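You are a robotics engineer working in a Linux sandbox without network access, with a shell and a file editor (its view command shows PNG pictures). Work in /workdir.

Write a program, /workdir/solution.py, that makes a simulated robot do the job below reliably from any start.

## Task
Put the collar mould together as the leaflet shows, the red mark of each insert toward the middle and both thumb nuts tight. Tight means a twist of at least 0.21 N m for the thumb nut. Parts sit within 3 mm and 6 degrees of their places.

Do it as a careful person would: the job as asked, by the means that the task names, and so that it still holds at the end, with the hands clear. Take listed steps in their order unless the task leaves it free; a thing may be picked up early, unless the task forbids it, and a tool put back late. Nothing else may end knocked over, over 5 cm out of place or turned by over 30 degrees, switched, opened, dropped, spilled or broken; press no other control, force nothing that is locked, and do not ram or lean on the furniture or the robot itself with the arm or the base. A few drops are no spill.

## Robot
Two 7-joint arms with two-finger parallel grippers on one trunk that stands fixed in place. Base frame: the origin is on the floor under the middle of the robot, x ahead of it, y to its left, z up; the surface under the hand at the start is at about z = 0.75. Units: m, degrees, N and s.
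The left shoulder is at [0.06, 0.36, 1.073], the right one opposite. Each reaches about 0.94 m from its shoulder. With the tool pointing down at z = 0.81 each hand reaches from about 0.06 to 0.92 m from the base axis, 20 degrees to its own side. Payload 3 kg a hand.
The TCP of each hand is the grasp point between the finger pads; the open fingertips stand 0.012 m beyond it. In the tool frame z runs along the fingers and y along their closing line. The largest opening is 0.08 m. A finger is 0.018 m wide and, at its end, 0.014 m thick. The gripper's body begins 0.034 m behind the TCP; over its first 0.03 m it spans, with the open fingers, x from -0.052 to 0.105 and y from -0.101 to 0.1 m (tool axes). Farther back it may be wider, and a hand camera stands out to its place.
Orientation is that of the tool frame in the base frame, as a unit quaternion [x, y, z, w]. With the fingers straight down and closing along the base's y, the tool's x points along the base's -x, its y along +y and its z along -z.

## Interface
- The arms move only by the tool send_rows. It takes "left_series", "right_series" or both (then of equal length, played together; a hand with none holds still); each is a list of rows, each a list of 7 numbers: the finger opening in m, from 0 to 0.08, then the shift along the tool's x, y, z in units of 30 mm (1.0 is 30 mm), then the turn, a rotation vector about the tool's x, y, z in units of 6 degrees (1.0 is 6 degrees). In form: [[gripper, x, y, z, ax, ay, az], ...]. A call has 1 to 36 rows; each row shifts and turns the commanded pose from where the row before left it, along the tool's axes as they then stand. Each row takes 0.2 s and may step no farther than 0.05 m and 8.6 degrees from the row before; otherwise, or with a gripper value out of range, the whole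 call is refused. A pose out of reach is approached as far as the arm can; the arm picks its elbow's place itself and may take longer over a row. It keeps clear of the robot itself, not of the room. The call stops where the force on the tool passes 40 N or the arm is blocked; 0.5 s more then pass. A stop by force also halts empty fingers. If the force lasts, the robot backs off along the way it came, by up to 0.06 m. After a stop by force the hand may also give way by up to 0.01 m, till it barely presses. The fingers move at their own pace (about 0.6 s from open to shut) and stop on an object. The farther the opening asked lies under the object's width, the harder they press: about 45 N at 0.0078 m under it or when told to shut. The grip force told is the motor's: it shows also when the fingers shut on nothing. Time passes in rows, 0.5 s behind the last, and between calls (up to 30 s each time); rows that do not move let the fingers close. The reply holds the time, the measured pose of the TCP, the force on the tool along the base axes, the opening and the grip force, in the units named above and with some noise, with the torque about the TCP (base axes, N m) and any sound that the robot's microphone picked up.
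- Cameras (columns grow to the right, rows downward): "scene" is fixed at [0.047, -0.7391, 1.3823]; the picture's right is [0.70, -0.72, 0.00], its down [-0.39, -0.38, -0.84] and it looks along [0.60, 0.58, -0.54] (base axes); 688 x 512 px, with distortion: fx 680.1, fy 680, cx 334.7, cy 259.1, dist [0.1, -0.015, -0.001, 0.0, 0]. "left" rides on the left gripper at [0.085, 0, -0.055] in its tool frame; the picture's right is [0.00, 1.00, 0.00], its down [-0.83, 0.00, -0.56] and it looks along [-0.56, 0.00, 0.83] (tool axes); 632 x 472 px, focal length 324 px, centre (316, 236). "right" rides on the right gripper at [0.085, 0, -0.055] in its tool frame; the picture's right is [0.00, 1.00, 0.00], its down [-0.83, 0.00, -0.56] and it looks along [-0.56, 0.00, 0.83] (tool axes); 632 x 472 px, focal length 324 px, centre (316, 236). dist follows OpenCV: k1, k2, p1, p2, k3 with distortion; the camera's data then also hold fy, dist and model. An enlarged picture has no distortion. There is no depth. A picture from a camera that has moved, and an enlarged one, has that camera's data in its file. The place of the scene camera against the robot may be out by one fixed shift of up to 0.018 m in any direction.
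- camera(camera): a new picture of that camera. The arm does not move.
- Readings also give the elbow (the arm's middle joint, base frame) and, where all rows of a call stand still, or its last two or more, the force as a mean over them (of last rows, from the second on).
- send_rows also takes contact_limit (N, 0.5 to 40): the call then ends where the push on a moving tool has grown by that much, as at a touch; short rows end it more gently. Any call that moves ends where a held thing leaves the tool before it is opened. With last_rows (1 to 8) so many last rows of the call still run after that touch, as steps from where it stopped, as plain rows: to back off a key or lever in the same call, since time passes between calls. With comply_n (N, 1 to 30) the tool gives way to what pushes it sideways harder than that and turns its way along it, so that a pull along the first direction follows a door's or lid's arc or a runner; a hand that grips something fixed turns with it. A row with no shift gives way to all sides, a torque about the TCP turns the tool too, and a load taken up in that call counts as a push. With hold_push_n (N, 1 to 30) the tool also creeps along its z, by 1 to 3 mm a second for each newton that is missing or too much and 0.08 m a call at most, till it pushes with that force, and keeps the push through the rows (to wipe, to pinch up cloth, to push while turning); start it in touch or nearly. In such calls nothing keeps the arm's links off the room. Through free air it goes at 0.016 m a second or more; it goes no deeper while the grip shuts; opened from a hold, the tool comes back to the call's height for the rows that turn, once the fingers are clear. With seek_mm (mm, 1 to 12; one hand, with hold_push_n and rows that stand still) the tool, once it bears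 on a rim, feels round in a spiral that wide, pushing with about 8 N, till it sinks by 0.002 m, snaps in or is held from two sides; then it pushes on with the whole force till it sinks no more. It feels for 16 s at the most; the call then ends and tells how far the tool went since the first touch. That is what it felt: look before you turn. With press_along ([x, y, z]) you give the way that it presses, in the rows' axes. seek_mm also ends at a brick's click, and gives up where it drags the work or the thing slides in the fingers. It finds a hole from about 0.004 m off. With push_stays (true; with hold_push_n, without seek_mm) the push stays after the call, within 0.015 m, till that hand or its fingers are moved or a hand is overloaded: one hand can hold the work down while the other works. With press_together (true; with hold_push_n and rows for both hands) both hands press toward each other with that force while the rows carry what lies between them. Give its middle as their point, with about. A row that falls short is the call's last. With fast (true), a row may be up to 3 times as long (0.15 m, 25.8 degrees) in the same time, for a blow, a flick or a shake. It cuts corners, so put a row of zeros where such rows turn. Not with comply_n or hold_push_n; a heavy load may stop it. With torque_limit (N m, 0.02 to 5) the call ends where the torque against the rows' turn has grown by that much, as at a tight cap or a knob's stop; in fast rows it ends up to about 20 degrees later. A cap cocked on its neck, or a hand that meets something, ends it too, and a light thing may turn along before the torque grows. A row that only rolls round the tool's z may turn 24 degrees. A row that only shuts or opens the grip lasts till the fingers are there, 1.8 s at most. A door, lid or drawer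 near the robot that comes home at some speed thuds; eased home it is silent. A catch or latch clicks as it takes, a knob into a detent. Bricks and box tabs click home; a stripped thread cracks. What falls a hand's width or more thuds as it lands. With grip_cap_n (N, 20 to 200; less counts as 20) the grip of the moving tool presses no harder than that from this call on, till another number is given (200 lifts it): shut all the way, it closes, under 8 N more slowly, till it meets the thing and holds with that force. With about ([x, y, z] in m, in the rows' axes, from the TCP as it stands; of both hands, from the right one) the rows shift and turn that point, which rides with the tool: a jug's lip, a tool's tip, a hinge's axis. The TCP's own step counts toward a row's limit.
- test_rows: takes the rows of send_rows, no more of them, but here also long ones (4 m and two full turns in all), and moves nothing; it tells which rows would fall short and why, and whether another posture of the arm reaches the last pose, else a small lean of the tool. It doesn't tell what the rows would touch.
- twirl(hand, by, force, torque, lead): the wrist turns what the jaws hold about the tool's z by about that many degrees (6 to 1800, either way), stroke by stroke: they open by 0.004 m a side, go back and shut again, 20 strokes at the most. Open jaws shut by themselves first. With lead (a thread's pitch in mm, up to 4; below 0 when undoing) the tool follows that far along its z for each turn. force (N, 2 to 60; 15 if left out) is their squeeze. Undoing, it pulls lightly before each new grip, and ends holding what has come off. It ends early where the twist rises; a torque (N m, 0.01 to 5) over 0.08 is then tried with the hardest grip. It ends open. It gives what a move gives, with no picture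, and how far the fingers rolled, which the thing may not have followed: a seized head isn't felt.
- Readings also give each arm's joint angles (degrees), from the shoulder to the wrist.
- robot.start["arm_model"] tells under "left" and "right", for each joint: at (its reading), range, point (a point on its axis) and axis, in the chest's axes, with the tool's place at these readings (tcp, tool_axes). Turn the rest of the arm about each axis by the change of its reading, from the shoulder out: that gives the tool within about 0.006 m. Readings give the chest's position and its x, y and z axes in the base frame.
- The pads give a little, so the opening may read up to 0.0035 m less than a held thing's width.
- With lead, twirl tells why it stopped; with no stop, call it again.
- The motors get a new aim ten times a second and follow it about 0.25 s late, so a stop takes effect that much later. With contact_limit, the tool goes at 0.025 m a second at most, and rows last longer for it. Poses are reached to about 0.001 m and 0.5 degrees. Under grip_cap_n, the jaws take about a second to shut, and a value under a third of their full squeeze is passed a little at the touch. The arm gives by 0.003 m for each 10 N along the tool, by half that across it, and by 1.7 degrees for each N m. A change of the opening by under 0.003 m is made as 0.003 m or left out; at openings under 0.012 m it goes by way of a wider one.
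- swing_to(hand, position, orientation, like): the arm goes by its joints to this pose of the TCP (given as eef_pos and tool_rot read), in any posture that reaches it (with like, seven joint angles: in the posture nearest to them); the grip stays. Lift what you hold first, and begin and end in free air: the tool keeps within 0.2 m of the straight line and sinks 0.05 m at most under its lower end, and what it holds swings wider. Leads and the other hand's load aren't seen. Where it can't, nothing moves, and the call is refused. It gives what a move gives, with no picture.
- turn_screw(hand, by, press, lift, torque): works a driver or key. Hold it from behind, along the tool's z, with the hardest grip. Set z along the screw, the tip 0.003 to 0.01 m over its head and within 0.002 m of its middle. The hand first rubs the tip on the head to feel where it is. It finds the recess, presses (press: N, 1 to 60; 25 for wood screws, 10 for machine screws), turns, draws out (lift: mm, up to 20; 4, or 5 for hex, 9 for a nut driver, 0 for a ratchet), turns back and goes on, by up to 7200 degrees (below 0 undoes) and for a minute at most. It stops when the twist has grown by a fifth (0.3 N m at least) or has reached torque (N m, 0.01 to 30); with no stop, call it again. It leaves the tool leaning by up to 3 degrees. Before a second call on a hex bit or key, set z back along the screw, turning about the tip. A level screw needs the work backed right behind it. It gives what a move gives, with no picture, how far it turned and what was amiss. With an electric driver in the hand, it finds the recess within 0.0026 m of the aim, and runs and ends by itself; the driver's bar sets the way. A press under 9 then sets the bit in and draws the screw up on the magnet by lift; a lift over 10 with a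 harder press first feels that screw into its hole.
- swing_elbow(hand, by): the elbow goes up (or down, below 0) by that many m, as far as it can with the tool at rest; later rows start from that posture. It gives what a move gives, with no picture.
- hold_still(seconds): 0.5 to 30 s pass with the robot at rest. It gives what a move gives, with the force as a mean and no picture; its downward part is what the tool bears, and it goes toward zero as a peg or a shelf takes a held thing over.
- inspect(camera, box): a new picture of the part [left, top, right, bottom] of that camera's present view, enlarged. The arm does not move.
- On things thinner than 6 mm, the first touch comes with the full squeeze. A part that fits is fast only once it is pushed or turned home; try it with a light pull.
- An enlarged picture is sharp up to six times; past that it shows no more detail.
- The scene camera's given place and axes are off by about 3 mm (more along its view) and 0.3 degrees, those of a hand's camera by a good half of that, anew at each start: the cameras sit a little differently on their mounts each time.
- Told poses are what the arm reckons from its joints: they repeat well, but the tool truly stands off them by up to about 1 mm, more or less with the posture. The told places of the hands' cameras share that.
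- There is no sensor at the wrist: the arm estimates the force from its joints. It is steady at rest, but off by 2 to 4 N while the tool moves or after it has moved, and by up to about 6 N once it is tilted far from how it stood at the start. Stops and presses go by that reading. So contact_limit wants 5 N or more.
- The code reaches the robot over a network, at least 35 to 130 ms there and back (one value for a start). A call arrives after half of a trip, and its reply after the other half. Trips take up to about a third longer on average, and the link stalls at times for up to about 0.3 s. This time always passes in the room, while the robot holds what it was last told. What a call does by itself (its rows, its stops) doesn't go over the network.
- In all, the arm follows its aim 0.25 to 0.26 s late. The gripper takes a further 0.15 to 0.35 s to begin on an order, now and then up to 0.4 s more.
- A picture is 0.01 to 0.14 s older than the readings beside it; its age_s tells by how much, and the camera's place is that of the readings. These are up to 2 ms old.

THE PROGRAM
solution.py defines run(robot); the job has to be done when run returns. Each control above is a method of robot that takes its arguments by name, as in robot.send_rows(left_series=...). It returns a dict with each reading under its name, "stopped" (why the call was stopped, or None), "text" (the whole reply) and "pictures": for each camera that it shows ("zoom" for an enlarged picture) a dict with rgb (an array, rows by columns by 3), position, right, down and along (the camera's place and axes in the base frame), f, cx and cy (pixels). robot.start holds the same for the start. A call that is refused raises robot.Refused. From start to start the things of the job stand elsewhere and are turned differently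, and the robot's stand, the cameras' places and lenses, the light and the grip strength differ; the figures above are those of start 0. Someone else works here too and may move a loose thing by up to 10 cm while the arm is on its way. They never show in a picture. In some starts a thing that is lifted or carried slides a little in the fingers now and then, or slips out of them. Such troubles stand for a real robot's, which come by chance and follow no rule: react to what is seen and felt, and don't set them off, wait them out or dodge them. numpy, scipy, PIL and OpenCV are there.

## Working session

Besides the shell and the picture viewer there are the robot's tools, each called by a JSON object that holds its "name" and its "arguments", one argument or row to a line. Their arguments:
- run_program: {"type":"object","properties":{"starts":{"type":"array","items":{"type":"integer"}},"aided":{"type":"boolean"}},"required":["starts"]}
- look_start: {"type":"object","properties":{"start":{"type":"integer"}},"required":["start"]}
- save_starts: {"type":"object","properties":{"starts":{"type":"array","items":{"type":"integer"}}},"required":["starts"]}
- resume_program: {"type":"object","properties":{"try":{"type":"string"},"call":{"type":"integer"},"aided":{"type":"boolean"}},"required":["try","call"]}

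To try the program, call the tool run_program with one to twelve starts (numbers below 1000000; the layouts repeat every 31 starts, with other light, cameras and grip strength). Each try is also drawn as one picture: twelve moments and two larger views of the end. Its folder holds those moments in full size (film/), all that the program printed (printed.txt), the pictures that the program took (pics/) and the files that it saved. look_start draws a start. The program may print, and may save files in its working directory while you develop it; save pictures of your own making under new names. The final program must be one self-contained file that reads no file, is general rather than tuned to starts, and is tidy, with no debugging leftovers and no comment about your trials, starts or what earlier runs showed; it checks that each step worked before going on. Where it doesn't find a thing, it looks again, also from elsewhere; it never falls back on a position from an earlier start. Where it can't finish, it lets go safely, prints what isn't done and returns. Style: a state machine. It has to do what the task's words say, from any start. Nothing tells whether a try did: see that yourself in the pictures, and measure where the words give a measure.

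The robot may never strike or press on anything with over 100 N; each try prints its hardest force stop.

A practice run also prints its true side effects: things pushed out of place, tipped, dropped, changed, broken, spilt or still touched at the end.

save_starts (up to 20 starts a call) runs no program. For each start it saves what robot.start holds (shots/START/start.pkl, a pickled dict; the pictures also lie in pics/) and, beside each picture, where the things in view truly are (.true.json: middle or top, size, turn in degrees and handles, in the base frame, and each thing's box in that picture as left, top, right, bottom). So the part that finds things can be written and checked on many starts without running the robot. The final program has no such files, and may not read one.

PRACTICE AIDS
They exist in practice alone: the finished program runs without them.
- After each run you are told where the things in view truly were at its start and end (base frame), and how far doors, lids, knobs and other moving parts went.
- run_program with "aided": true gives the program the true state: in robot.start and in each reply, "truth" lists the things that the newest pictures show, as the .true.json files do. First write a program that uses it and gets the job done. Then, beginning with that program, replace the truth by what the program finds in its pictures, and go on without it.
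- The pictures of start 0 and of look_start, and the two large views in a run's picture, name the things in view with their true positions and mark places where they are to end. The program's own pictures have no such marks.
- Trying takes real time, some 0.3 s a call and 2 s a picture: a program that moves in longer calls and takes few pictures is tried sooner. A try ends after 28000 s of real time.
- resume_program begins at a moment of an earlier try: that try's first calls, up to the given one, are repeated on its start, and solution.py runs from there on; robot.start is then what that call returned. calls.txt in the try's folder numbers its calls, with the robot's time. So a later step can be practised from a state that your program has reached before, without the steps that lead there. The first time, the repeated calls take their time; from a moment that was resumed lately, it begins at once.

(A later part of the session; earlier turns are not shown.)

View /workdir/dev/sheet_scene0.png

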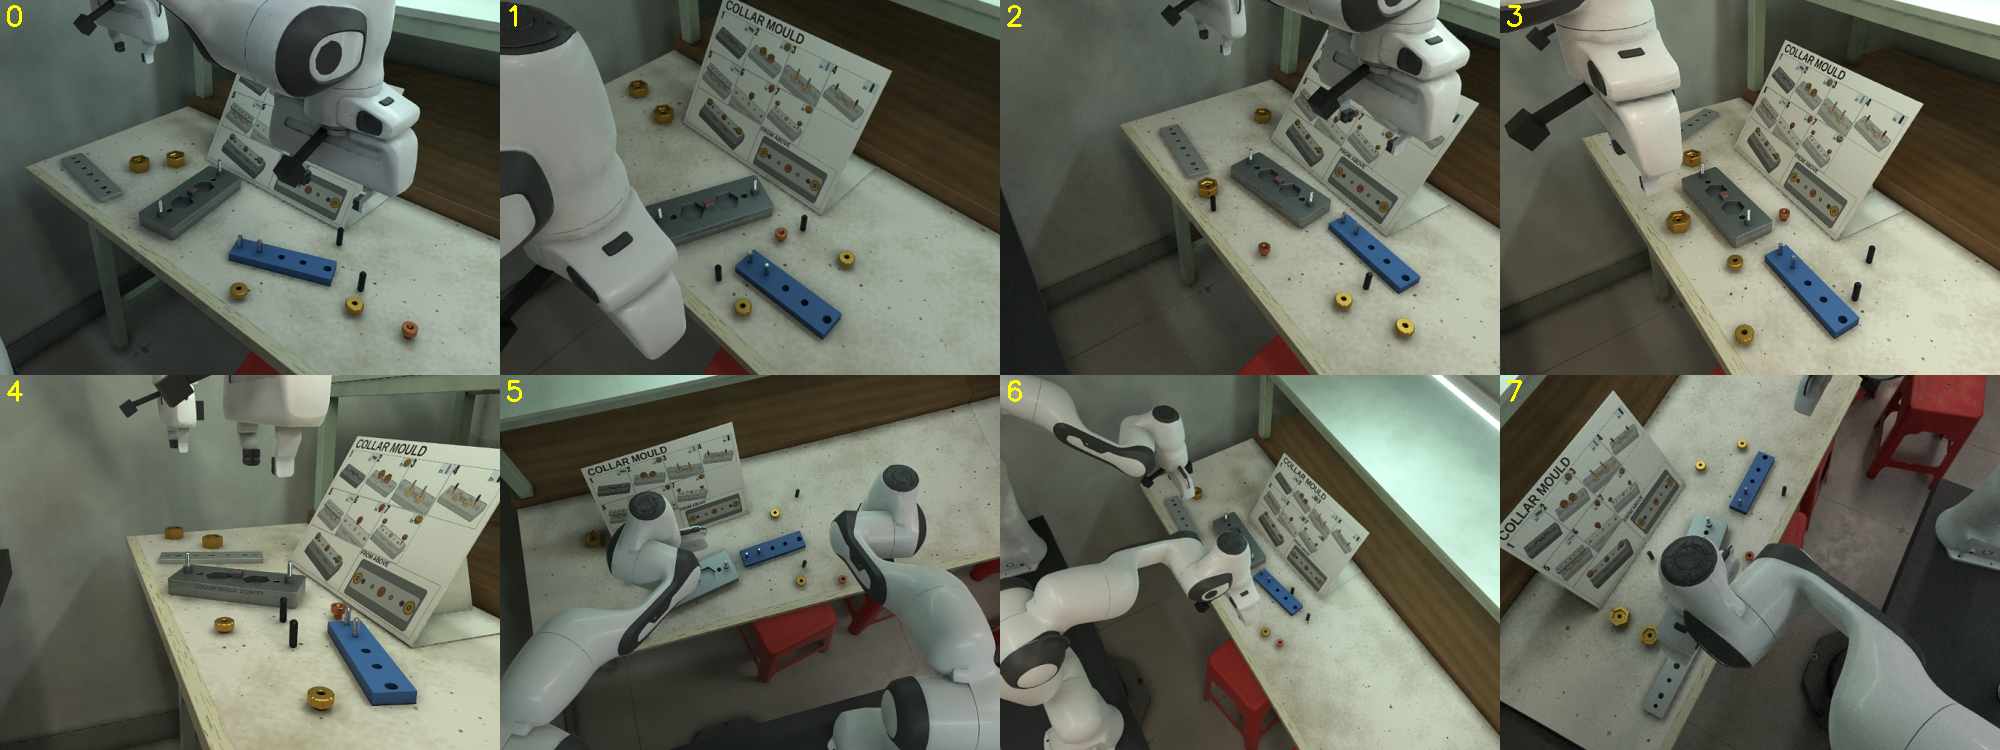

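View /workdir/dev/sheet_scene1.png

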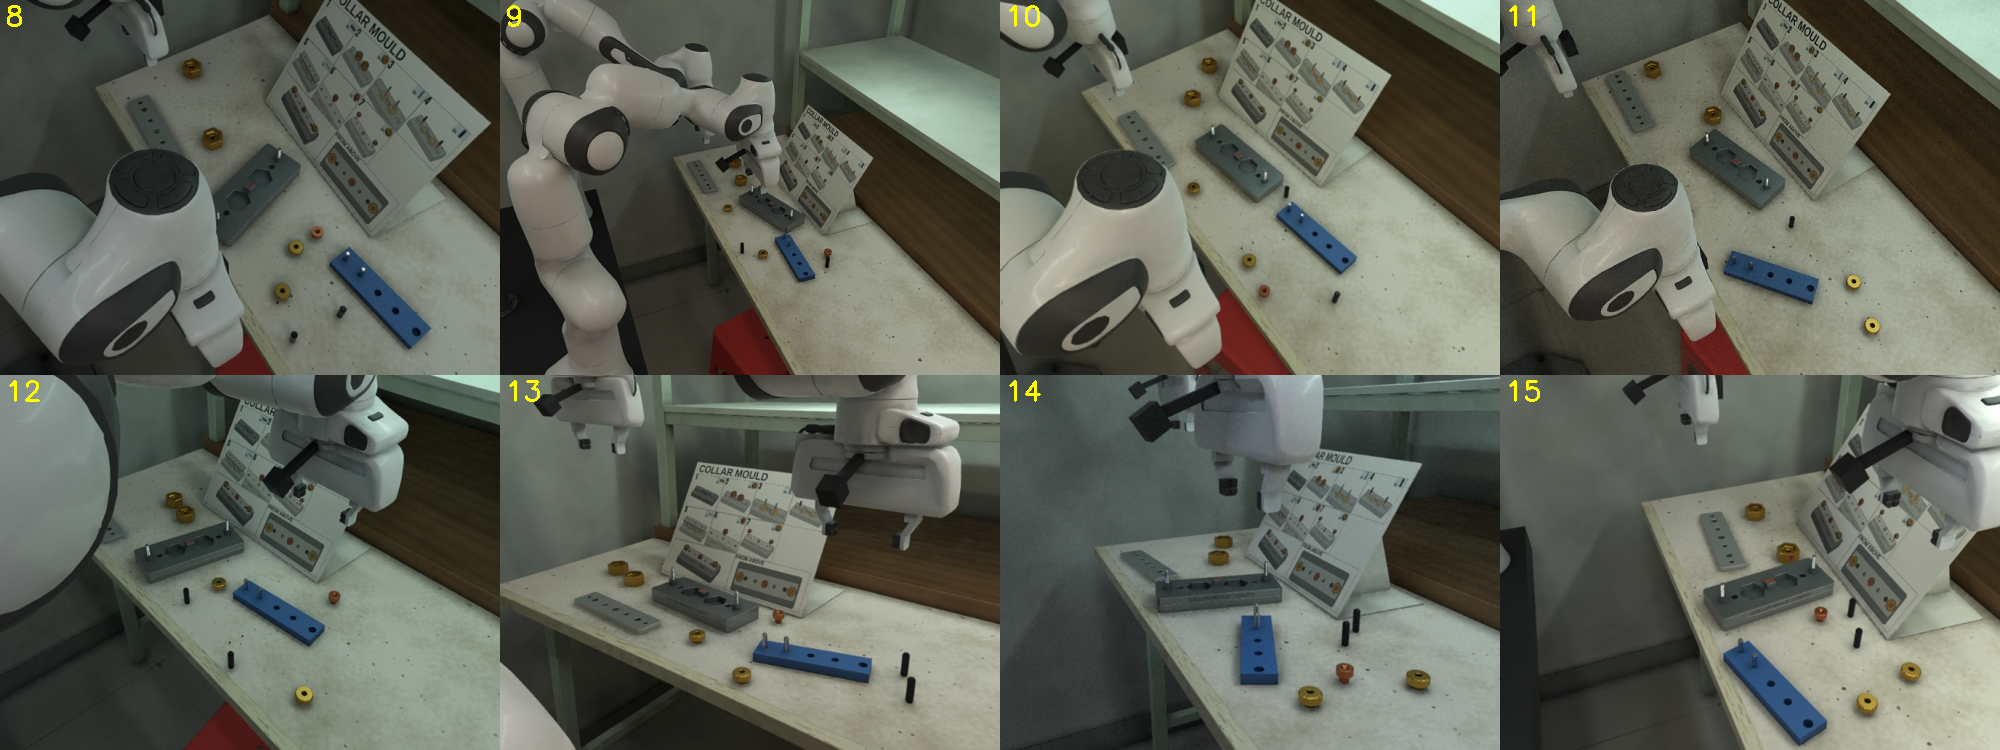

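View /workdir/dev/sheet_left0.png

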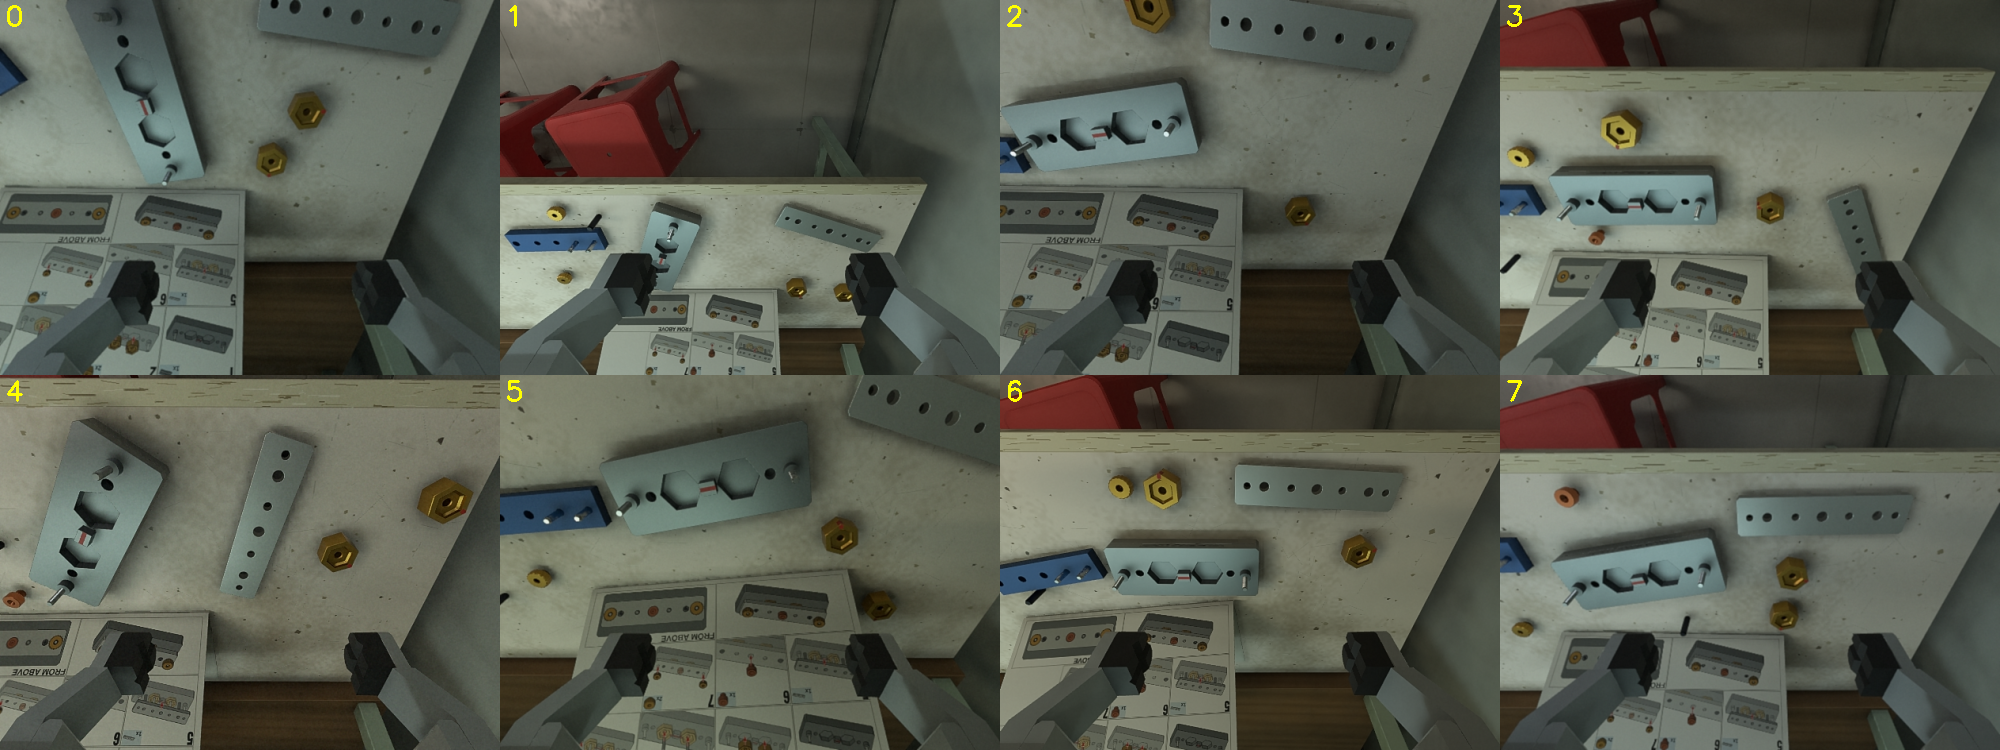

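View /workdir/dev/sheet_right0.png

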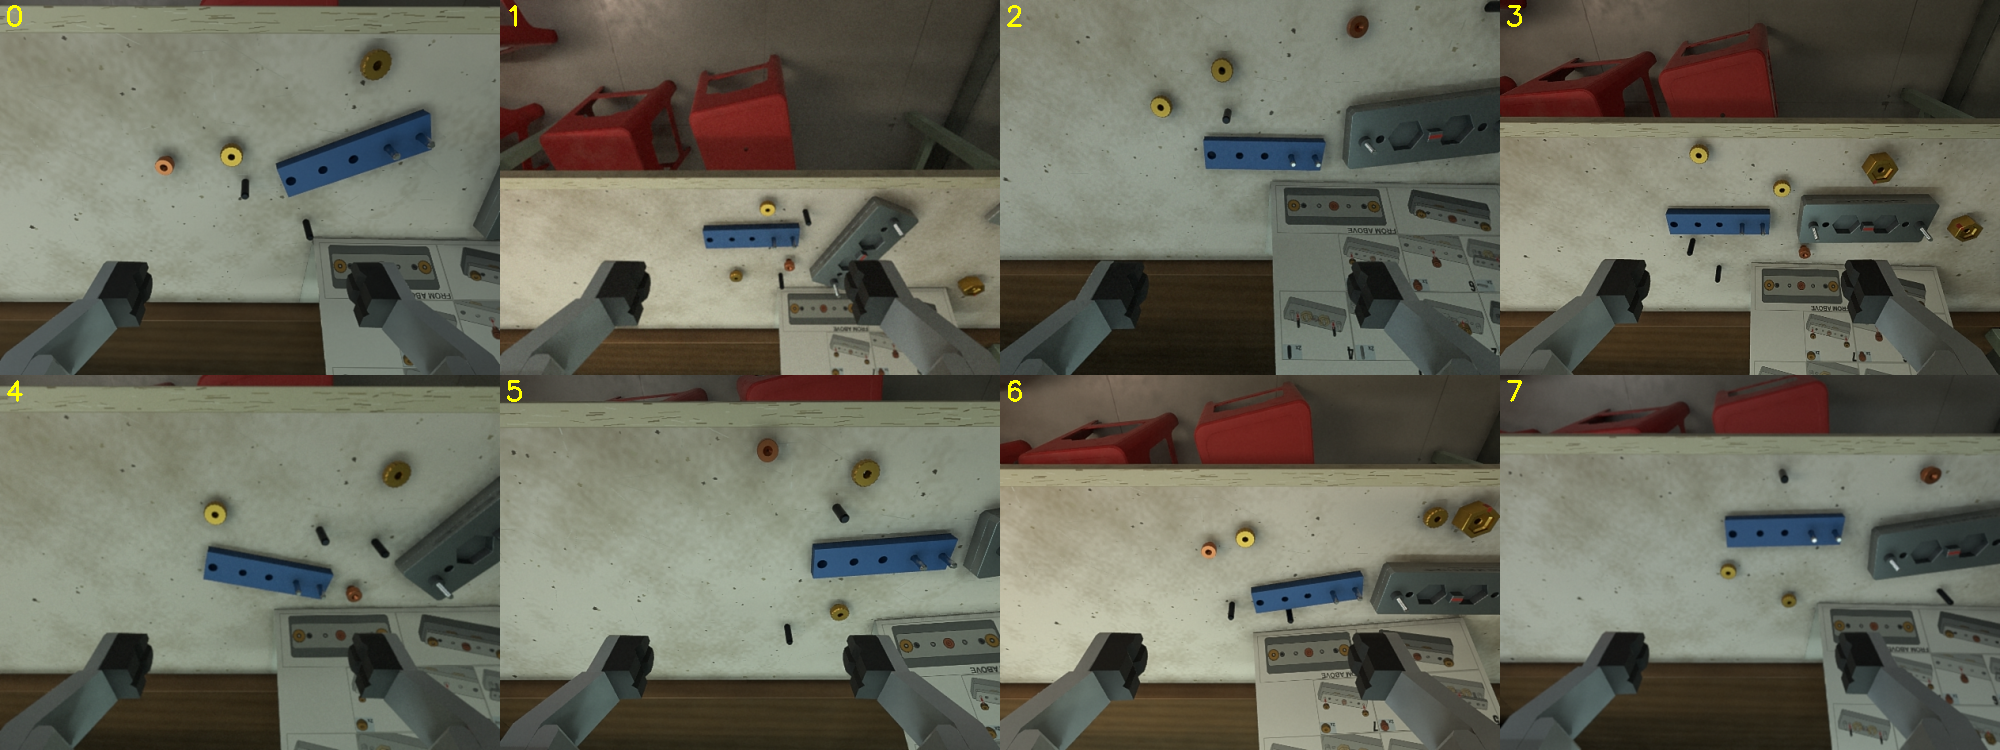

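```bash
cd /workdir; cat > solution.py <<'E'
import numpy as np, cv2
def run(robot):
    print([m for m in dir(robot) if not m.startswith('_')])
    for i,b in enumerate([[290,0,540,290],[290,0,440,130],[380,40,540,190],[280,80,420,220],[340,150,500,300]]):
        r=robot.inspect(camera='scene',box=b)
        print(r['text'])
        p=r['pictures']['zoom']
        print({a:(b if a!='rgb' else b.shape) for a,b in p.items()})
E
```

```text
(no output)
```

{"name": "run_program", "arguments": {
  "starts": [1]
}}

```text
start 1: the program ran to its end; ended at 0 s after 5 calls; force stops 0; side effects: none; picture: runs/003_start1/film.png
truly, at the start (base frame, m): mould base middle [0.757, -0.129, 0.785], turned -24.0 degrees; cavity insert middle [0.893, 0.178, 0.763], turned 28.0 degrees; core pin middle [0.725, -0.272, 0.774], turned -88.0 degrees; guide pin middle [0.666, -0.25, 0.77], turned 82.0 degrees; cavity insert middle [0.914, 0.303, 0.763], turned 92.0 degrees; core pin middle [0.726, -0.311, 0.774], turned -88.0 degrees; guide pin middle [0.86, -0.286, 0.77], turned 148.0 degrees; cover plate middle [0.7, 0.228, 0.756], turned -111.0 degrees; sprue bush middle [0.812, -0.27, 0.761], turned 1.0 degrees; thumb nut middle [0.651, -0.325, 0.759], turned 162.0 degrees; thumb nut middle [0.856, -0.391, 0.759], turned 17.0 degrees; pin block middle [0.727, -0.356, 0.758], turned -88.0 degrees
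truly, at the end (base frame, m): mould base middle [0.757, -0.129, 0.785], turned -24.0 degrees; cavity insert middle [0.893, 0.178, 0.763], turned 28.0 degrees; core pin middle [0.725, -0.272, 0.774], turned -88.0 degrees; guide pin middle [0.666, -0.25, 0.77], turned 82.0 degrees; cavity insert middle [0.914, 0.303, 0.763], turned 92.0 degrees; core pin middle [0.726, -0.311, 0.774], turned -88.0 degrees; guide pin middle [0.86, -0.286, 0.77], turned 148.0 degrees; cover plate middle [0.7, 0.228, 0.756], turned -111.0 degrees; sprue bush middle [0.812, -0.27, 0.761], turned 1.0 degrees; thumb nut middle [0.651, -0.325, 0.759], turned 162.0 degrees; thumb nut middle [0.856, -0.391, 0.759], turned 17.0 degrees; pin block middle [0.727, -0.356, 0.758], turned -88.0 degrees
['Refused', 'start']
1.78 times; it has an f, cx and cy of its own
{'position': array([ 0.3399, -0.6278,  1.5142]), 'right': array([ 0.6971, -0.7169,  0.    ]), 'down': array([-0.5165, -0.5023, -0.6935]), 'along': array([ 0.4972,  0.4835, -0.7205]), 'f': 1212.9, 'cx': 202.5, 'cy': 454.6, 'age_s': 0.104, 'rgb': (510, 688, 3)}
4.01 times; it has an f, cx and cy of its own
{'position': array([ 0.3399, -0.6278,  1.5142]), 'right': array([ 0.6971, -0.7169,  0.    ]), 'down': array([-0.5165, -0.5023, -0.6935]), 'along': array([ 0.4972,  0.4835, -0.7205]), 'f': 2731.9, 'cx': 223.3, 'cy': 1024.0, 'age_s': 0.05, 'rgb': (510, 688, 3)}
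3.44 times; it has an f, cx and cy of its own
{'position': array([ 0.3399, -0.6278,  1.5142]), 'right': array([ 0.6971, -0.7169,  0.    ]), 'down': array([-0.5165, -0.5023, -0.6935]), 'along': array([ 0.4972,  0.4835, -0.7205]), 'f': 2340.2, 'cx': -82.3, 'cy': 744.5, 'age_s': 0.054, 'rgb': (510, 688, 3)}
3.67 times; it has an f, cx and cy of its own
{'position': array([ 0.3399, -0.6278,  1.5142]), 'right': array([ 0.6971, -0.7169,  0.    ]), 'down': array([-0.5165, -0.5023, -0.6935]), 'along': array([ 0.4972,  0.4835, -0.7205]), 'f': 2500.4, 'cx': 287.8, 'cy': 652.7, 'age_s': 0.057, 'rgb': (510, 688, 3)}
3.40 times; it has an f, cx and cy of its own
{'position': array([ 0.3399, -0.6278,  1.5142]), 'right': array([ 0.6971, -0.7169,  0.    ]), 'down': array([-0.5165, -0.5023, -0.6935]), 'along': array([ 0.4972,  0.4835, -0.7205]), 'f': 2318.8, 'cx': 55.1, 'cy': 370.2, 'age_s': 0.07, 'rgb': (510, 688, 3)}
```

```bash
cd /workdir; ls -R runs/003_start1 | head -50; cat runs/003_start1/calls.txt; python3 - <<'E'
import cv2,numpy as np,glob
f=sorted(glob.glob('/workdir/runs/003_start1/pics/*zoom*.png'));print(f)
ims=[cv2.imread(x) for x in f[1:5]]
cv2.imwrite('/workdir/dev/v.png',np.vstack([np.hstack(ims[:2]),np.hstack(ims[2:])]))
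E
```

```text
runs/003_start1:
calls.txt
film
film.png
pics
printed.txt
solution.py

runs/003_start1/film:
00_0s.png
01_0s.png
02_0s.png
03_0s.png
04_0s.png
05_0s.png
06_0s.png
07_0s.png
08_0s.png
09_0s.png
10_0s.png
11_0s.png

runs/003_start1/pics:
000_left.json
000_left.png
000_right.json
000_right.png
000_scene.json
000_scene.png
001_zoom.json
001_zoom.png
002_zoom.json
002_zoom.png
003_zoom.json
003_zoom.png
004_zoom.json
004_zoom.png
005_zoom.json
005_zoom.png
1 0.1 s inspect
2 0.1 s inspect
3 0.2 s inspect
4 0.3 s inspect
5 0.4 s inspect
['/workdir/runs/003_start1/pics/001_zoom.png', '/workdir/runs/003_start1/pics/002_zoom.png', '/workdir/runs/003_start1/pics/003_zoom.png', '/workdir/runs/003_start1/pics/004_zoom.png', '/workdir/runs/003_start1/pics/005_zoom.png']
```

View /workdir/dev/v.png

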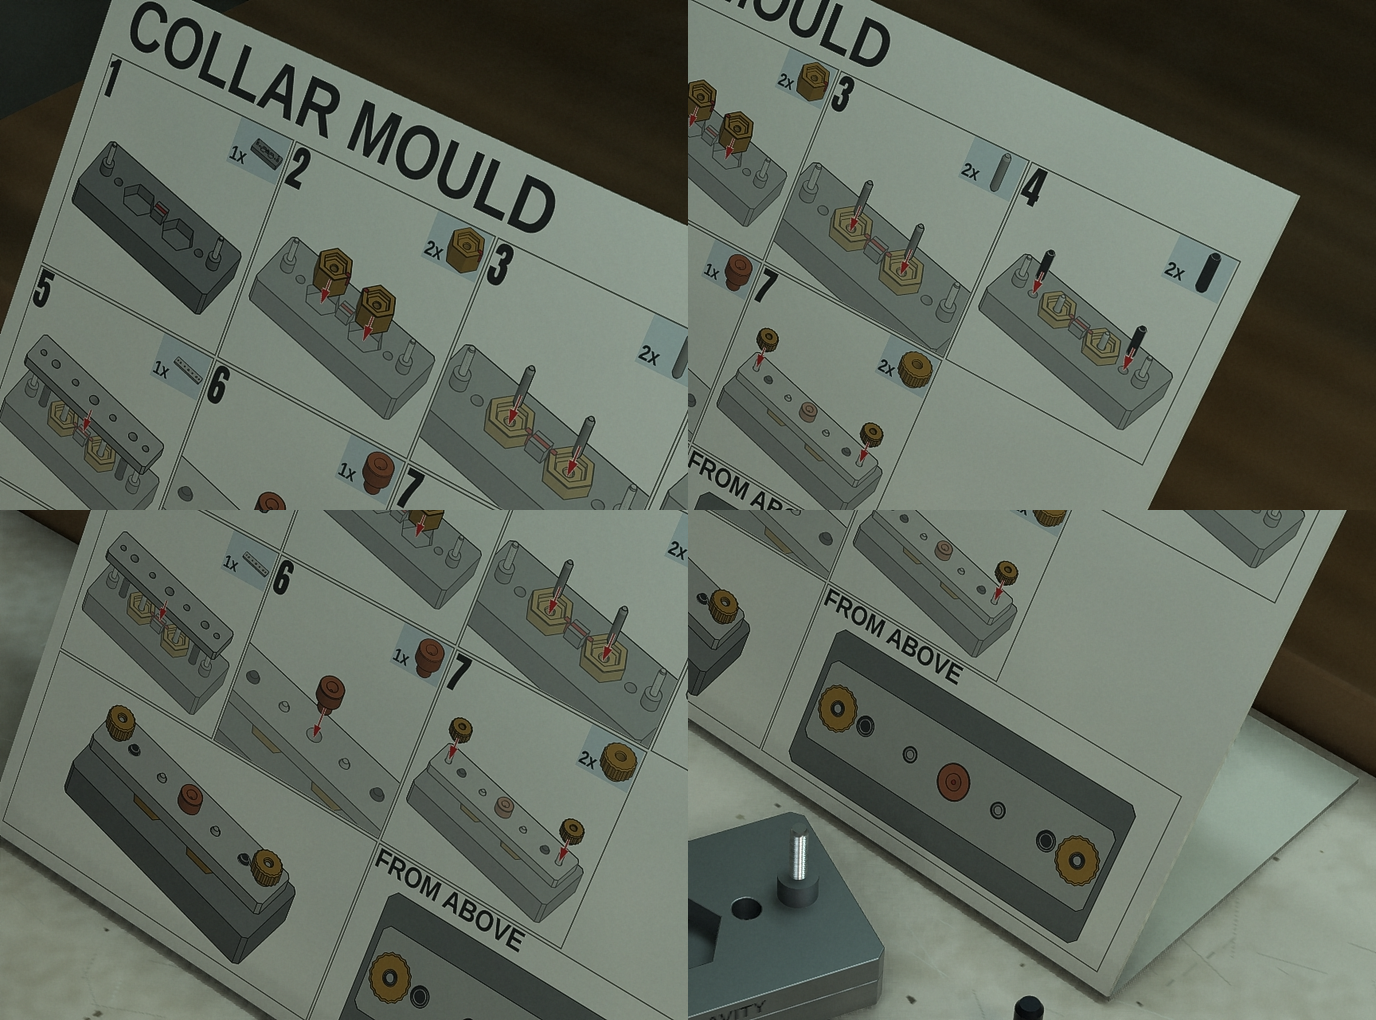

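View /workdir/runs/003_start1/film.png

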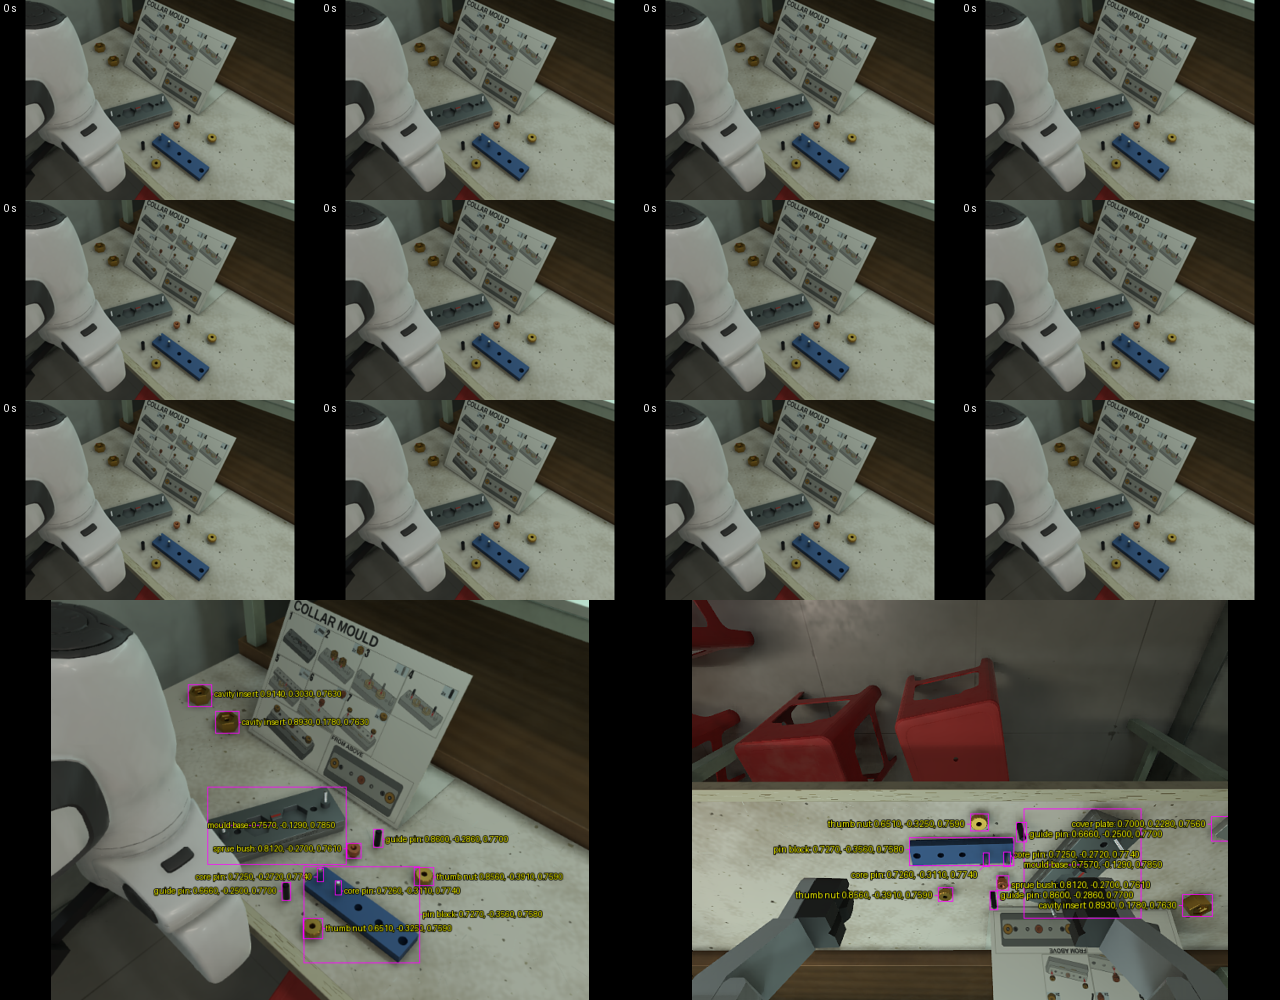

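```bash
cd /workdir; python3 - <<'E'
import json,pickle,collections,numpy as np
S=collections.defaultdict(set)
P=collections.defaultdict(list)
for s in range(31):
    th={}
    for c in ['scene','left','right']:
        for t in json.load(open(f'/workdir/shots/{s}/pics/000_{c}.true.json'))['things']:
            th[(t['name'],tuple(t['centre']))]=t
            S[t['name']].add((tuple(t['size']),tuple(t['foot_top_z']),t['tilt'],tuple(sorted(t.keys()))))
    b=[t for t in th.values() if t['name']=='mould base'][0]
    for t in th.values():
        P[t['name']].append(t['centre'][:2]+list(np.array(t['centre'][:2])-b['centre'][:2]))
    st=pickle.load(open(f'/workdir/shots/{s}/start.pkl','rb'))
    print(s,st['chest position'],st['left_tool_rot'],st['right_tool_rot'],{k:(p['f'],p['cx'],p['cy'],p.get('dist'),p['rgb'].shape) for k,p in st['pictures'].items()})
for k,v in S.items():
    print(k, np.min(P[k],0).round(2), np.max(P[k],0).round(2))
    for x in v: print('   ',x)
E
```

```text
0 [-0.0001, -0.0002, 1.0729] [0.001, 1.0, 0.001, 0.0] [0.0, 1.0, 0.0, 0.0] {'scene': (680.1, 334.7, 259.1, array([ 0.1  , -0.015, -0.001,  0.   ,  0.   ]), (512, 688, 3)), 'right': (323.7, 316.0, 236.0, None, (472, 632, 3)), 'left': (323.7, 316.0, 236.0, None, (472, 632, 3))}
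1 [0.0, 0.0, 1.0729] [0.0, 1.0, 0.0, 0.0] [0.0, 1.0, -0.001, -0.002] {'scene': (681.0, 334.7, 259.1, array([ 0.1  , -0.015, -0.001,  0.   ,  0.   ]), (512, 688, 3)), 'right': (323.7, 316.0, 236.0, None, (472, 632, 3)), 'left': (323.7, 316.0, 236.0, None, (472, 632, 3))}
2 [-0.0001, 0.0001, 1.0728] [0.0, 1.0, 0.0, 0.0] [0.0, 1.0, 0.0, -0.001] {'scene': (619.9, 334.7, 259.1, array([ 0.1  , -0.015, -0.001,  0.   ,  0.   ]), (512, 688, 3)), 'right': (323.7, 316.0, 236.0, None, (472, 632, 3)), 'left': (323.7, 316.0, 236.0, None, (472, 632, 3))}
3 [0.0001, -0.0, 1.0728] [0.0, 1.0, 0.0, 0.0] [0.001, 1.0, 0.0, 0.001] {'scene': (565.5, 334.7, 259.1, array([ 0.1  , -0.015, -0.001,  0.   ,  0.   ]), (512, 688, 3)), 'right': (323.7, 316.0, 236.0, None, (472, 632, 3)), 'left': (323.7, 316.0, 236.0, None, (472, 632, 3))}
4 [0.0, 0.0002, 1.073] [-0.001, 1.0, 0.0, 0.0] [0.0, 1.0, 0.0, 0.0] {'scene': (681.0, 334.7, 259.1, array([ 0.1  , -0.015, -0.001,  0.   ,  0.   ]), (512, 688, 3)), 'right': (323.7, 316.0, 236.0, None, (472, 632, 3)), 'left': (323.7, 316.0, 236.0, None, (472, 632, 3))}
5 [0.0001, 0.0001, 1.0732] [0.0, 1.0, 0.0, 0.0] [-0.001, 1.0, 0.0, -0.001] {'scene': (681.0, 334.7, 259.1, array([ 0.1  , -0.015, -0.001,  0.   ,  0.   ]), (512, 688, 3)), 'right': (323.7, 316.0, 236.0, None, (472, 632, 3)), 'left': (323.7, 316.0, 236.0, None, (472, 632, 3))}
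6 [-0.0002, 0.0, 1.0728] [0.0, 1.0, 0.0, 0.0] [0.0, 1.0, 0.0, 0.0] {'scene': (681.0, 334.7, 259.1, array([ 0.1  , -0.015, -0.001,  0.   ,  0.   ]), (512, 688, 3)), 'right': (323.7, 316.0, 236.0, None, (472, 632, 3)), 'left': (323.7, 316.0, 236.0, None, (472, 632, 3))}
7 [-0.0, 0.0001, 1.0729] [0.0, 1.0, 0.0, 0.0] [0.001, 1.0, 0.0, 0.0] {'scene': (548.2, 334.7, 259.1, array([ 0.1  , -0.015, -0.001,  0.   ,  0.   ]), (512, 688, 3)), 'right': (323.7, 316.0, 236.0, None, (472, 632, 3)), 'left': (323.7, 316.0, 236.0, None, (472, 632, 3))}
8 [-0.0001, 0.0001, 1.073] [0.0, 1.0, 0.0, 0.0] [0.001, 1.0, 0.0, 0.0] {'scene': (620.2, 334.7, 259.1, array([ 0.1  , -0.015, -0.001,  0.   ,  0.   ]), (512, 688, 3)), 'right': (323.7, 316.0, 236.0, None, (472, 632, 3)), 'left': (323.7, 316.0, 236.0, None, (472, 632, 3))}
9 [-0.0001, 0.0001, 1.073] [0.0, 1.0, 0.0, 0.0] [0.0, 1.0, 0.0, 0.0] {'scene': (681.0, 334.7, 259.1, array([ 0.1  , -0.015, -0.001,  0.   ,  0.   ]), (512, 688, 3)), 'right': (323.7, 316.0, 236.0, None, (472, 632, 3)), 'left': (323.7, 316.0, 236.0, None, (472, 632, 3))}
10 [-0.0, -0.0001, 1.073] [0.0, 1.0, 0.0, 0.0] [0.001, 1.0, 0.0, 0.0] {'scene': (589.6, 334.7, 259.1, array([ 0.1  , -0.015, -0.001,  0.   ,  0.   ]), (512, 688, 3)), 'right': (323.7, 316.0, 236.0, None, (472, 632, 3)), 'left': (323.7, 316.0, 236.0, None, (472, 632, 3))}
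11 [0.0, -0.0001, 1.073] [0.0, 1.0, 0.0, -0.001] [0.0, 1.0, 0.0, 0.001] {'scene': (648.0, 334.7, 259.1, array([ 0.1  , -0.015, -0.001,  0.   ,  0.   ]), (512, 688, 3)), 'right': (323.7, 316.0, 236.0, None, (472, 632, 3)), 'left': (323.7, 316.0, 236.0, None, (472, 632, 3))}
12 [-0.0, -0.0001, 1.0728] [-0.002, 1.0, -0.002, 0.0] [0.001, 1.0, 0.0, 0.0] {'scene': (618.2, 334.7, 259.1, array([ 0.1  , -0.015, -0.001,  0.   ,  0.   ]), (512, 688, 3)), 'right': (323.7, 316.0, 236.0, None, (472, 632, 3)), 'left': (323.7, 316.0, 236.0, None, (472, 632, 3))}
13 [0.0001, 0.0, 1.073] [0.0, 1.0, 0.0, 0.0] [0.0, 1.0, 0.0, 0.0] {'scene': (681.0, 334.7, 259.1, array([ 0.1  , -0.015, -0.001,  0.   ,  0.   ]), (512, 688, 3)), 'right': (323.7, 316.0, 236.0, None, (472, 632, 3)), 'left': (323.7, 316.0, 236.0, None, (472, 632, 3))}
14 [0.0, 0.0001, 1.0729] [0.0, 1.0, 0.0, 0.0] [0.0, 1.0, 0.0, 0.0] {'scene': (681.0, 334.7, 259.1, array([ 0.1  , -0.015, -0.001,  0.   ,  0.   ]), (512, 688, 3)), 'right': (323.7, 316.0, 236.0, None, (472, 632, 3)), 'left': (323.7, 316.0, 236.0, None, (472, 632, 3))}
15 [-0.0001, 0.0001, 1.0729] [0.001, 1.0, 0.0, 0.0] [0.001, 1.0, 0.0, 0.0] {'scene': (681.0, 334.7, 259.1, array([ 0.1  , -0.015, -0.001,  0.   ,  0.   ]), (512, 688, 3)), 'right': (323.7, 316.0, 236.0, None, (472, 632, 3)), 'left': (323.7, 316.0, 236.0, None, (472, 632, 3))}
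16 [-0.0001, 0.0, 1.073] [0.001, 1.0, 0.0, 0.0] [0.0, 1.0, 0.0, 0.0] {'scene': (595.1, 334.7, 259.1, array([ 0.1  , -0.015, -0.001,  0.   ,  0.   ]), (512, 688, 3)), 'right': (323.7, 316.0, 236.0, None, (472, 632, 3)), 'left': (323.7, 316.0, 236.0, None, (472, 632, 3))}
17 [-0.0001, 0.0, 1.073] [0.0, 1.0, 0.0, 0.001] [0.0, 1.0, 0.0, 0.0] {'scene': (592.8, 334.7, 259.1, array([ 0.1  , -0.015, -0.001,  0.   ,  0.   ]), (512, 688, 3)), 'right': (323.7, 316.0, 236.0, None, (472, 632, 3)), 'left': (323.7, 316.0, 236.0, None, (472, 632, 3))}
18 [0.0001, -0.0, 1.073] [0.0, 1.0, 0.0, 0.0] [0.0, 1.0, 0.0, 0.0] {'scene': (593.4, 334.7, 259.1, array([ 0.1  , -0.015, -0.001,  0.   ,  0.   ]), (512, 688, 3)), 'right': (323.7, 316.0, 236.0, None, (472, 632, 3)), 'left': (323.7, 316.0, 236.0, None, (472, 632, 3))}
19 [-0.0, 0.0002, 1.0729] [0.001, 1.0, 0.0, 0.0] [0.0, 1.0, 0.0, 0.0] {'scene': (681.0, 334.7, 259.1, array([ 0.1  , -0.015, -0.001,  0.   ,  0.   ]), (512, 688, 3)), 'right': (323.7, 316.0, 236.0, None, (472, 632, 3)), 'left': (323.7, 316.0, 236.0, None, (472, 632, 3))}
20 [-0.0001, 0.0, 1.0731] [0.001, 1.0, 0.0, 0.001] [0.0, 1.0, 0.0, -0.001] {'scene': (681.0, 334.7, 259.1, array([ 0.1  , -0.015, -0.001,  0.   ,  0.   ]), (512, 688, 3)), 'right': (323.7, 316.0, 236.0, None, (472, 632, 3)), 'left': (323.7, 316.0, 236.0, None, (472, 632, 3))}
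21 [-0.0001, 0.0, 1.0731] [0.001, 1.0, 0.0, 0.0] [0.0, 1.0, 0.0, 0.0] {'scene': (548.4, 334.7, 259.1, array([ 0.1  , -0.015, -0.001,  0.   ,  0.   ]), (512, 688, 3)), 'right': (323.7, 316.0, 236.0, None, (472, 632, 3)), 'left': (323.7, 316.0, 236.0, None, (472, 632, 3))}
22 [-0.0002, 0.0002, 1.0729] [0.001, 1.0, 0.0, 0.0] [0.0, 1.0, 0.0, 0.0] {'scene': (681.0, 334.7, 259.1, array([ 0.1  , -0.015, -0.001,  0.   ,  0.   ]), (512, 688, 3)), 'right': (323.7, 316.0, 236.0, None, (472, 632, 3)), 'left': (323.7, 316.0, 236.0, None, (472, 632, 3))}
23 [0.0001, -0.0001, 1.0731] [0.0, 1.0, 0.0, 0.0] [0.001, 1.0, 0.0, 0.0] {'scene': (681.0, 334.7, 259.1, array([ 0.1  , -0.015, -0.001,  0.   ,  0.   ]), (512, 688, 3)), 'right': (323.7, 316.0, 236.0, None, (472, 632, 3)), 'left': (323.7, 316.0, 236.0, None, (472, 632, 3))}
24 [0.0, 0.0002, 1.0732] [0.0, 1.0, 0.0, 0.0] [0.0, 1.0, 0.0, 0.001] {'scene': (594.6, 334.7, 259.1, array([ 0.1  , -0.015, -0.001,  0.   ,  0.   ]), (512, 688, 3)), 'right': (323.7, 316.0, 236.0, None, (472, 632, 3)), 'left': (323.7, 316.0, 236.0, None, (472, 632, 3))}
25 [0.0001, 0.0002, 1.073] [0.0, 1.0, 0.0, 0.001] [0.0, 1.0, 0.0, 0.0] {'scene': (638.3, 334.7, 259.1, array([ 0.1  , -0.015, -0.001,  0.   ,  0.   ]), (512, 688, 3)), 'right': (323.7, 316.0, 236.0, None, (472, 632, 3)), 'left': (323.7, 316.0, 236.0, None, (472, 632, 3))}
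26 [0.0, 0.0001, 1.0729] [0.0, 1.0, 0.0, 0.0] [0.0, 1.0, 0.0, 0.001] {'scene': (681.0, 334.7, 259.1, array([ 0.1  , -0.015, -0.001,  0.   ,  0.   ]), (512, 688, 3)), 'right': (323.7, 316.0, 236.0, None, (472, 632, 3)), 'left': (323.7, 316.0, 236.0, None, (472, 632, 3))}
27 [-0.0, 0.0, 1.0729] [0.0, 1.0, 0.0, 0.0] [0.001, 1.0, 0.0, 0.0] {'scene': (638.8, 334.7, 259.1, array([ 0.1  , -0.015, -0.001,  0.   ,  0.   ]), (512, 688, 3)), 'right': (323.7, 316.0, 236.0, None, (472, 632, 3)), 'left': (323.7, 316.0, 236.0, None, (472, 632, 3))}
28 [0.0001, -0.0002, 1.0729] [0.0, 1.0, 0.0, 0.0] [0.0, 1.0, 0.0, 0.0] {'scene': (681.0, 334.7, 259.1, array([ 0.1  , -0.015, -0.001,  0.   ,  0.   ]), (512, 688, 3)), 'right': (323.7, 316.0, 236.0, None, (472, 632, 3)), 'left': (323.7, 316.0, 236.0, None, (472, 632, 3))}
29 [0.0001, 0.0001, 1.073] [0.0, 1.0, 0.0, 0.0] [0.0, 1.0, 0.0, 0.001] {'scene': (681.0, 334.7, 259.1, array([ 0.1  , -0.015, -0.001,  0.   ,  0.   ]), (512, 688, 3)), 'right': (323.7, 316.0, 236.0, None, (472, 632, 3)), 'left': (323.7, 316.0, 236.0, None, (472, 632, 3))}
30 [-0.0, 0.0001, 1.0729] [0.0, 1.0, 0.0, -0.001] [0.001, 1.0, 0.0, 0.001] {'scene': (681.0, 334.7, 259.1, array([ 0.1  , -0.015, -0.001,  0.   ,  0.   ]), (512, 688, 3)), 'right': (323.7, 316.0, 236.0, None, (472, 632, 3)), 'left': (323.7, 316.0, 236.0, None, (472, 632, 3))}
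mould base [ 0.52 -0.14  0.    0.  ] [0.81 0.17 0.   0.  ]
    ((0.24, 0.096, 0.07), (0.75, 0.82), 0, ('box', 'centre', 'foot_top_z', 'name', 'size', 'tilt', 'yaw'))
cavity insert [ 0.41 -0.08 -0.14 -0.08] [0.95 0.48 0.3  0.44]
    ((0.051, 0.044, 0.026), (0.75, 0.776), 0, ('centre', 'foot_top_z', 'name', 'size', 'tilt', 'yaw'))
    ((0.051, 0.044, 0.026), (0.75, 0.776), 0, ('box', 'centre', 'foot_top_z', 'name', 'size', 'tilt', 'yaw'))
core pin [ 0.49 -0.31 -0.13 -0.29] [ 0.82  0.01  0.1  -0.09]
    ((0.009, 0.009, 0.041), (0.754, 0.795), 0, ('box', 'centre', 'foot_top_z', 'name', 'size', 'tilt', 'yaw'))
    ((0.009, 0.009, 0.041), (0.754, 0.795), 0, ('centre', 'foot_top_z', 'name', 'size', 'tilt', 'yaw'))
guide pin [ 0.33 -0.51 -0.19 -0.47] [0.88 0.1  0.21 0.05]
    ((0.012, 0.012, 0.041), (0.75, 0.791), 0, ('box', 'centre', 'foot_top_z', 'name', 'size', 'tilt', 'yaw'))
    ((0.012, 0.012, 0.041), (0.75, 0.791), 0, ('centre', 'foot_top_z', 'name', 'size', 'tilt', 'yaw'))
cover plate [ 0.35  0.18 -0.17  0.11] [0.77 0.45 0.1  0.37]
    ((0.23, 0.056, 0.012), (0.75, 0.762), 0, ('box', 'centre', 'foot_top_z', 'name', 'size', 'tilt', 'yaw'))
    ((0.23, 0.056, 0.012), (0.75, 0.762), 0, ('centre', 'foot_top_z', 'name', 'size', 'tilt', 'yaw'))
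sprue bush [ 0.43 -0.54 -0.16 -0.52] [ 0.84  0.01  0.23 -0.05]
    ((0.024, 0.024, 0.023), (0.75, 0.773), 0, ('centre', 'foot_top_z', 'name', 'size', 'tilt', 'yaw'))
    ((0.024, 0.024, 0.023), (0.75, 0.773), 0, ('box', 'centre', 'foot_top_z', 'name', 'size', 'tilt', 'yaw'))
thumb nut [ 0.36 -0.45 -0.2  -0.51] [0.87 0.16 0.17 0.07]
    ((0.031, 0.031, 0.018), (0.75, 0.768), 0, ('box', 'centre', 'foot_top_z', 'name', 'size', 'tilt', 'yaw'))
    ((0.031, 0.031, 0.018), (0.75, 0.768), 0, ('centre', 'foot_top_z', 'name', 'size', 'tilt', 'yaw'))
pin block [ 0.49 -0.36 -0.12 -0.34] [ 0.83 -0.07  0.1  -0.18]
    ((0.196, 0.052, 0.017), (0.75, 0.767), 0, ('centre', 'foot_top_z', 'name', 'size', 'tilt', 'yaw'))
    ((0.196, 0.052, 0.017), (0.75, 0.767), 0, ('box', 'centre', 'foot_top_z', 'name', 'size', 'tilt', 'yaw'))
leaflet [ 0.72 -0.11  0.18 -0.08] [0.94 0.12 0.3  0.06]
    ((0.42, 0.193, 0.265), (0.75, 1.015), 0, ('box', 'centre', 'foot_top_z', 'name', 'size', 'tilt', 'yaw'))
```

```bash
cd /workdir; cat > dev/lib0.py <<'E'
import numpy as np, cv2, pickle
from scipy.spatial.transform import Rotation as Rot
DOWN=np.diag([-1.,1,-1])
def Rz(d): return Rot.from_euler('z',d,degrees=True).as_matrix()
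def Ry(d): return Rot.from_euler('y',d,degrees=True).as_matrix()
def ori(yaw,pitch=0): return Rz(yaw)@Ry(-pitch)@DOWN
SH=[]
class A:
    def __init__(s,robot,side):
        s.r=robot; s.side=side; s.g=0.08; s.upd(robot.start)
    def upd(s,r):
        s.last=r; s.p=np.array(r[s.side+'_eef_pos']); s.R=Rot.from_quat(r[s.side+'_tool_rot']).as_matrix()
    def rows(s,p,R,step=0.03,ang=7):
        p=np.array(p,float); rv=Rot.from_matrix(s.R.T@R).as_rotvec()
        n=int(max(1,np.ceil(np.linalg.norm(p-s.p)/step),np.ceil(np.degrees(np.linalg.norm(rv))/ang)))
        out=[]; Rc=s.R.copy()
        for i in range(n):
            d=Rc.T@(p-s.p)/n
            out.append([s.g]+list(d/0.03)+list(np.degrees(rv)/n/6))
            Rc=Rc@Rot.from_rotvec(rv/n).as_matrix()
        return [[float(x) for x in r] for r in out]
    def send(s,rows,**kw):
        for i in range(0,len(rows),36):
            r=s.r.send_rows(**{s.side+'_series':rows[i:i+36]},**kw); s.upd(r)
            if r['stopped']: print('STOP',r['stopped']); break
        return r
    def move(s,p,R=None,step=0.03,ang=7,**kw):
        R=s.R if R is None else R
        r=s.send(s.rows(p,R,step,ang),**kw)
        print(s.side,'move err mm',np.round((s.p-p)*1e3,1),'deg',np.round(np.degrees(Rot.from_matrix(s.R@R.T).as_rotvec()),2),'F',r[s.side+'_ft_force'],'t',r['time'])
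        return r
    def grip(s,g,n=1,**kw):
        s.g=g; r=s.send([[g,0,0,0,0,0,0]]*n,**kw); print('grip',r[s.side+'_opening'],r[s.side+'_grasp_force']); return r
    def pic(s):
        r=s.r.camera(camera=s.side); return r['pictures'][s.side]
    def campose(s):
        ax=s.R@np.array([[0,1,0],[-.8262,0,-.5633],[-.5633,0,.8262]]).T
        return s.p+s.R@[.085,0,-.055],ax
    def zoom(s,pt,rad,tag=''):
        c,ax=s.campose(); q=ax.T@(np.array(pt)-c); u,v=316+323.7*q[:2]/q[2]; h=max(323.7*rad/q[2],39.4)
        b=[u-h*632/472,v-h,u+h*632/472,v+h]
        b=[int(max(0,b[0])),int(max(0,b[1])),int(min(632,b[2])),int(min(472,b[3]))]
        r=s.r.inspect(camera=s.side,box=b); p=r['pictures']['zoom']; SH.append((tag,p,s.p.copy(),s.R.copy())); return p
    def aim(s,pt,dist,yaw,pitch):
        R=ori(yaw,pitch); along=R@[-.5633,0,.8262]
        return np.array(pt)-along*dist-R@[.085,0,-.055],R
def things(r):
    t=r['truth']
    return t
E
cat > dev/e1.py <<'E'
def run(robot):
    T=robot.start['truth']; print(type(T), T if not isinstance(T,list) else T[:2])
    L=A(robot,'left'); Rr=A(robot,'right')
    r=Rr.move(Rr.p+[0,-0.1,0]); print(r['text']); print(r.keys(), r['pictures'].keys())
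    r=robot.test_rows(right_series=Rr.rows(Rr.p+[0.4,0,0],Rr.R)); print(r)
    base=np.array([0.69,-0.03,0.78])
    for yaw,pitch in [(0,0),(0,-34)]:
        L.move(*L.aim(base,0.26,yaw,pitch)); SH.append(('base',L.pic(),L.p,L.R))
        for dy in (-0.08,0,0.08): L.zoom(base+[-dy*0.14,dy,0.005],0.045,'base')
    pickle.dump(SH,open('sh.pkl','wb'))
E
cat dev/lib0.py dev/e1.py > solution.py
```

```text
(no output)
```

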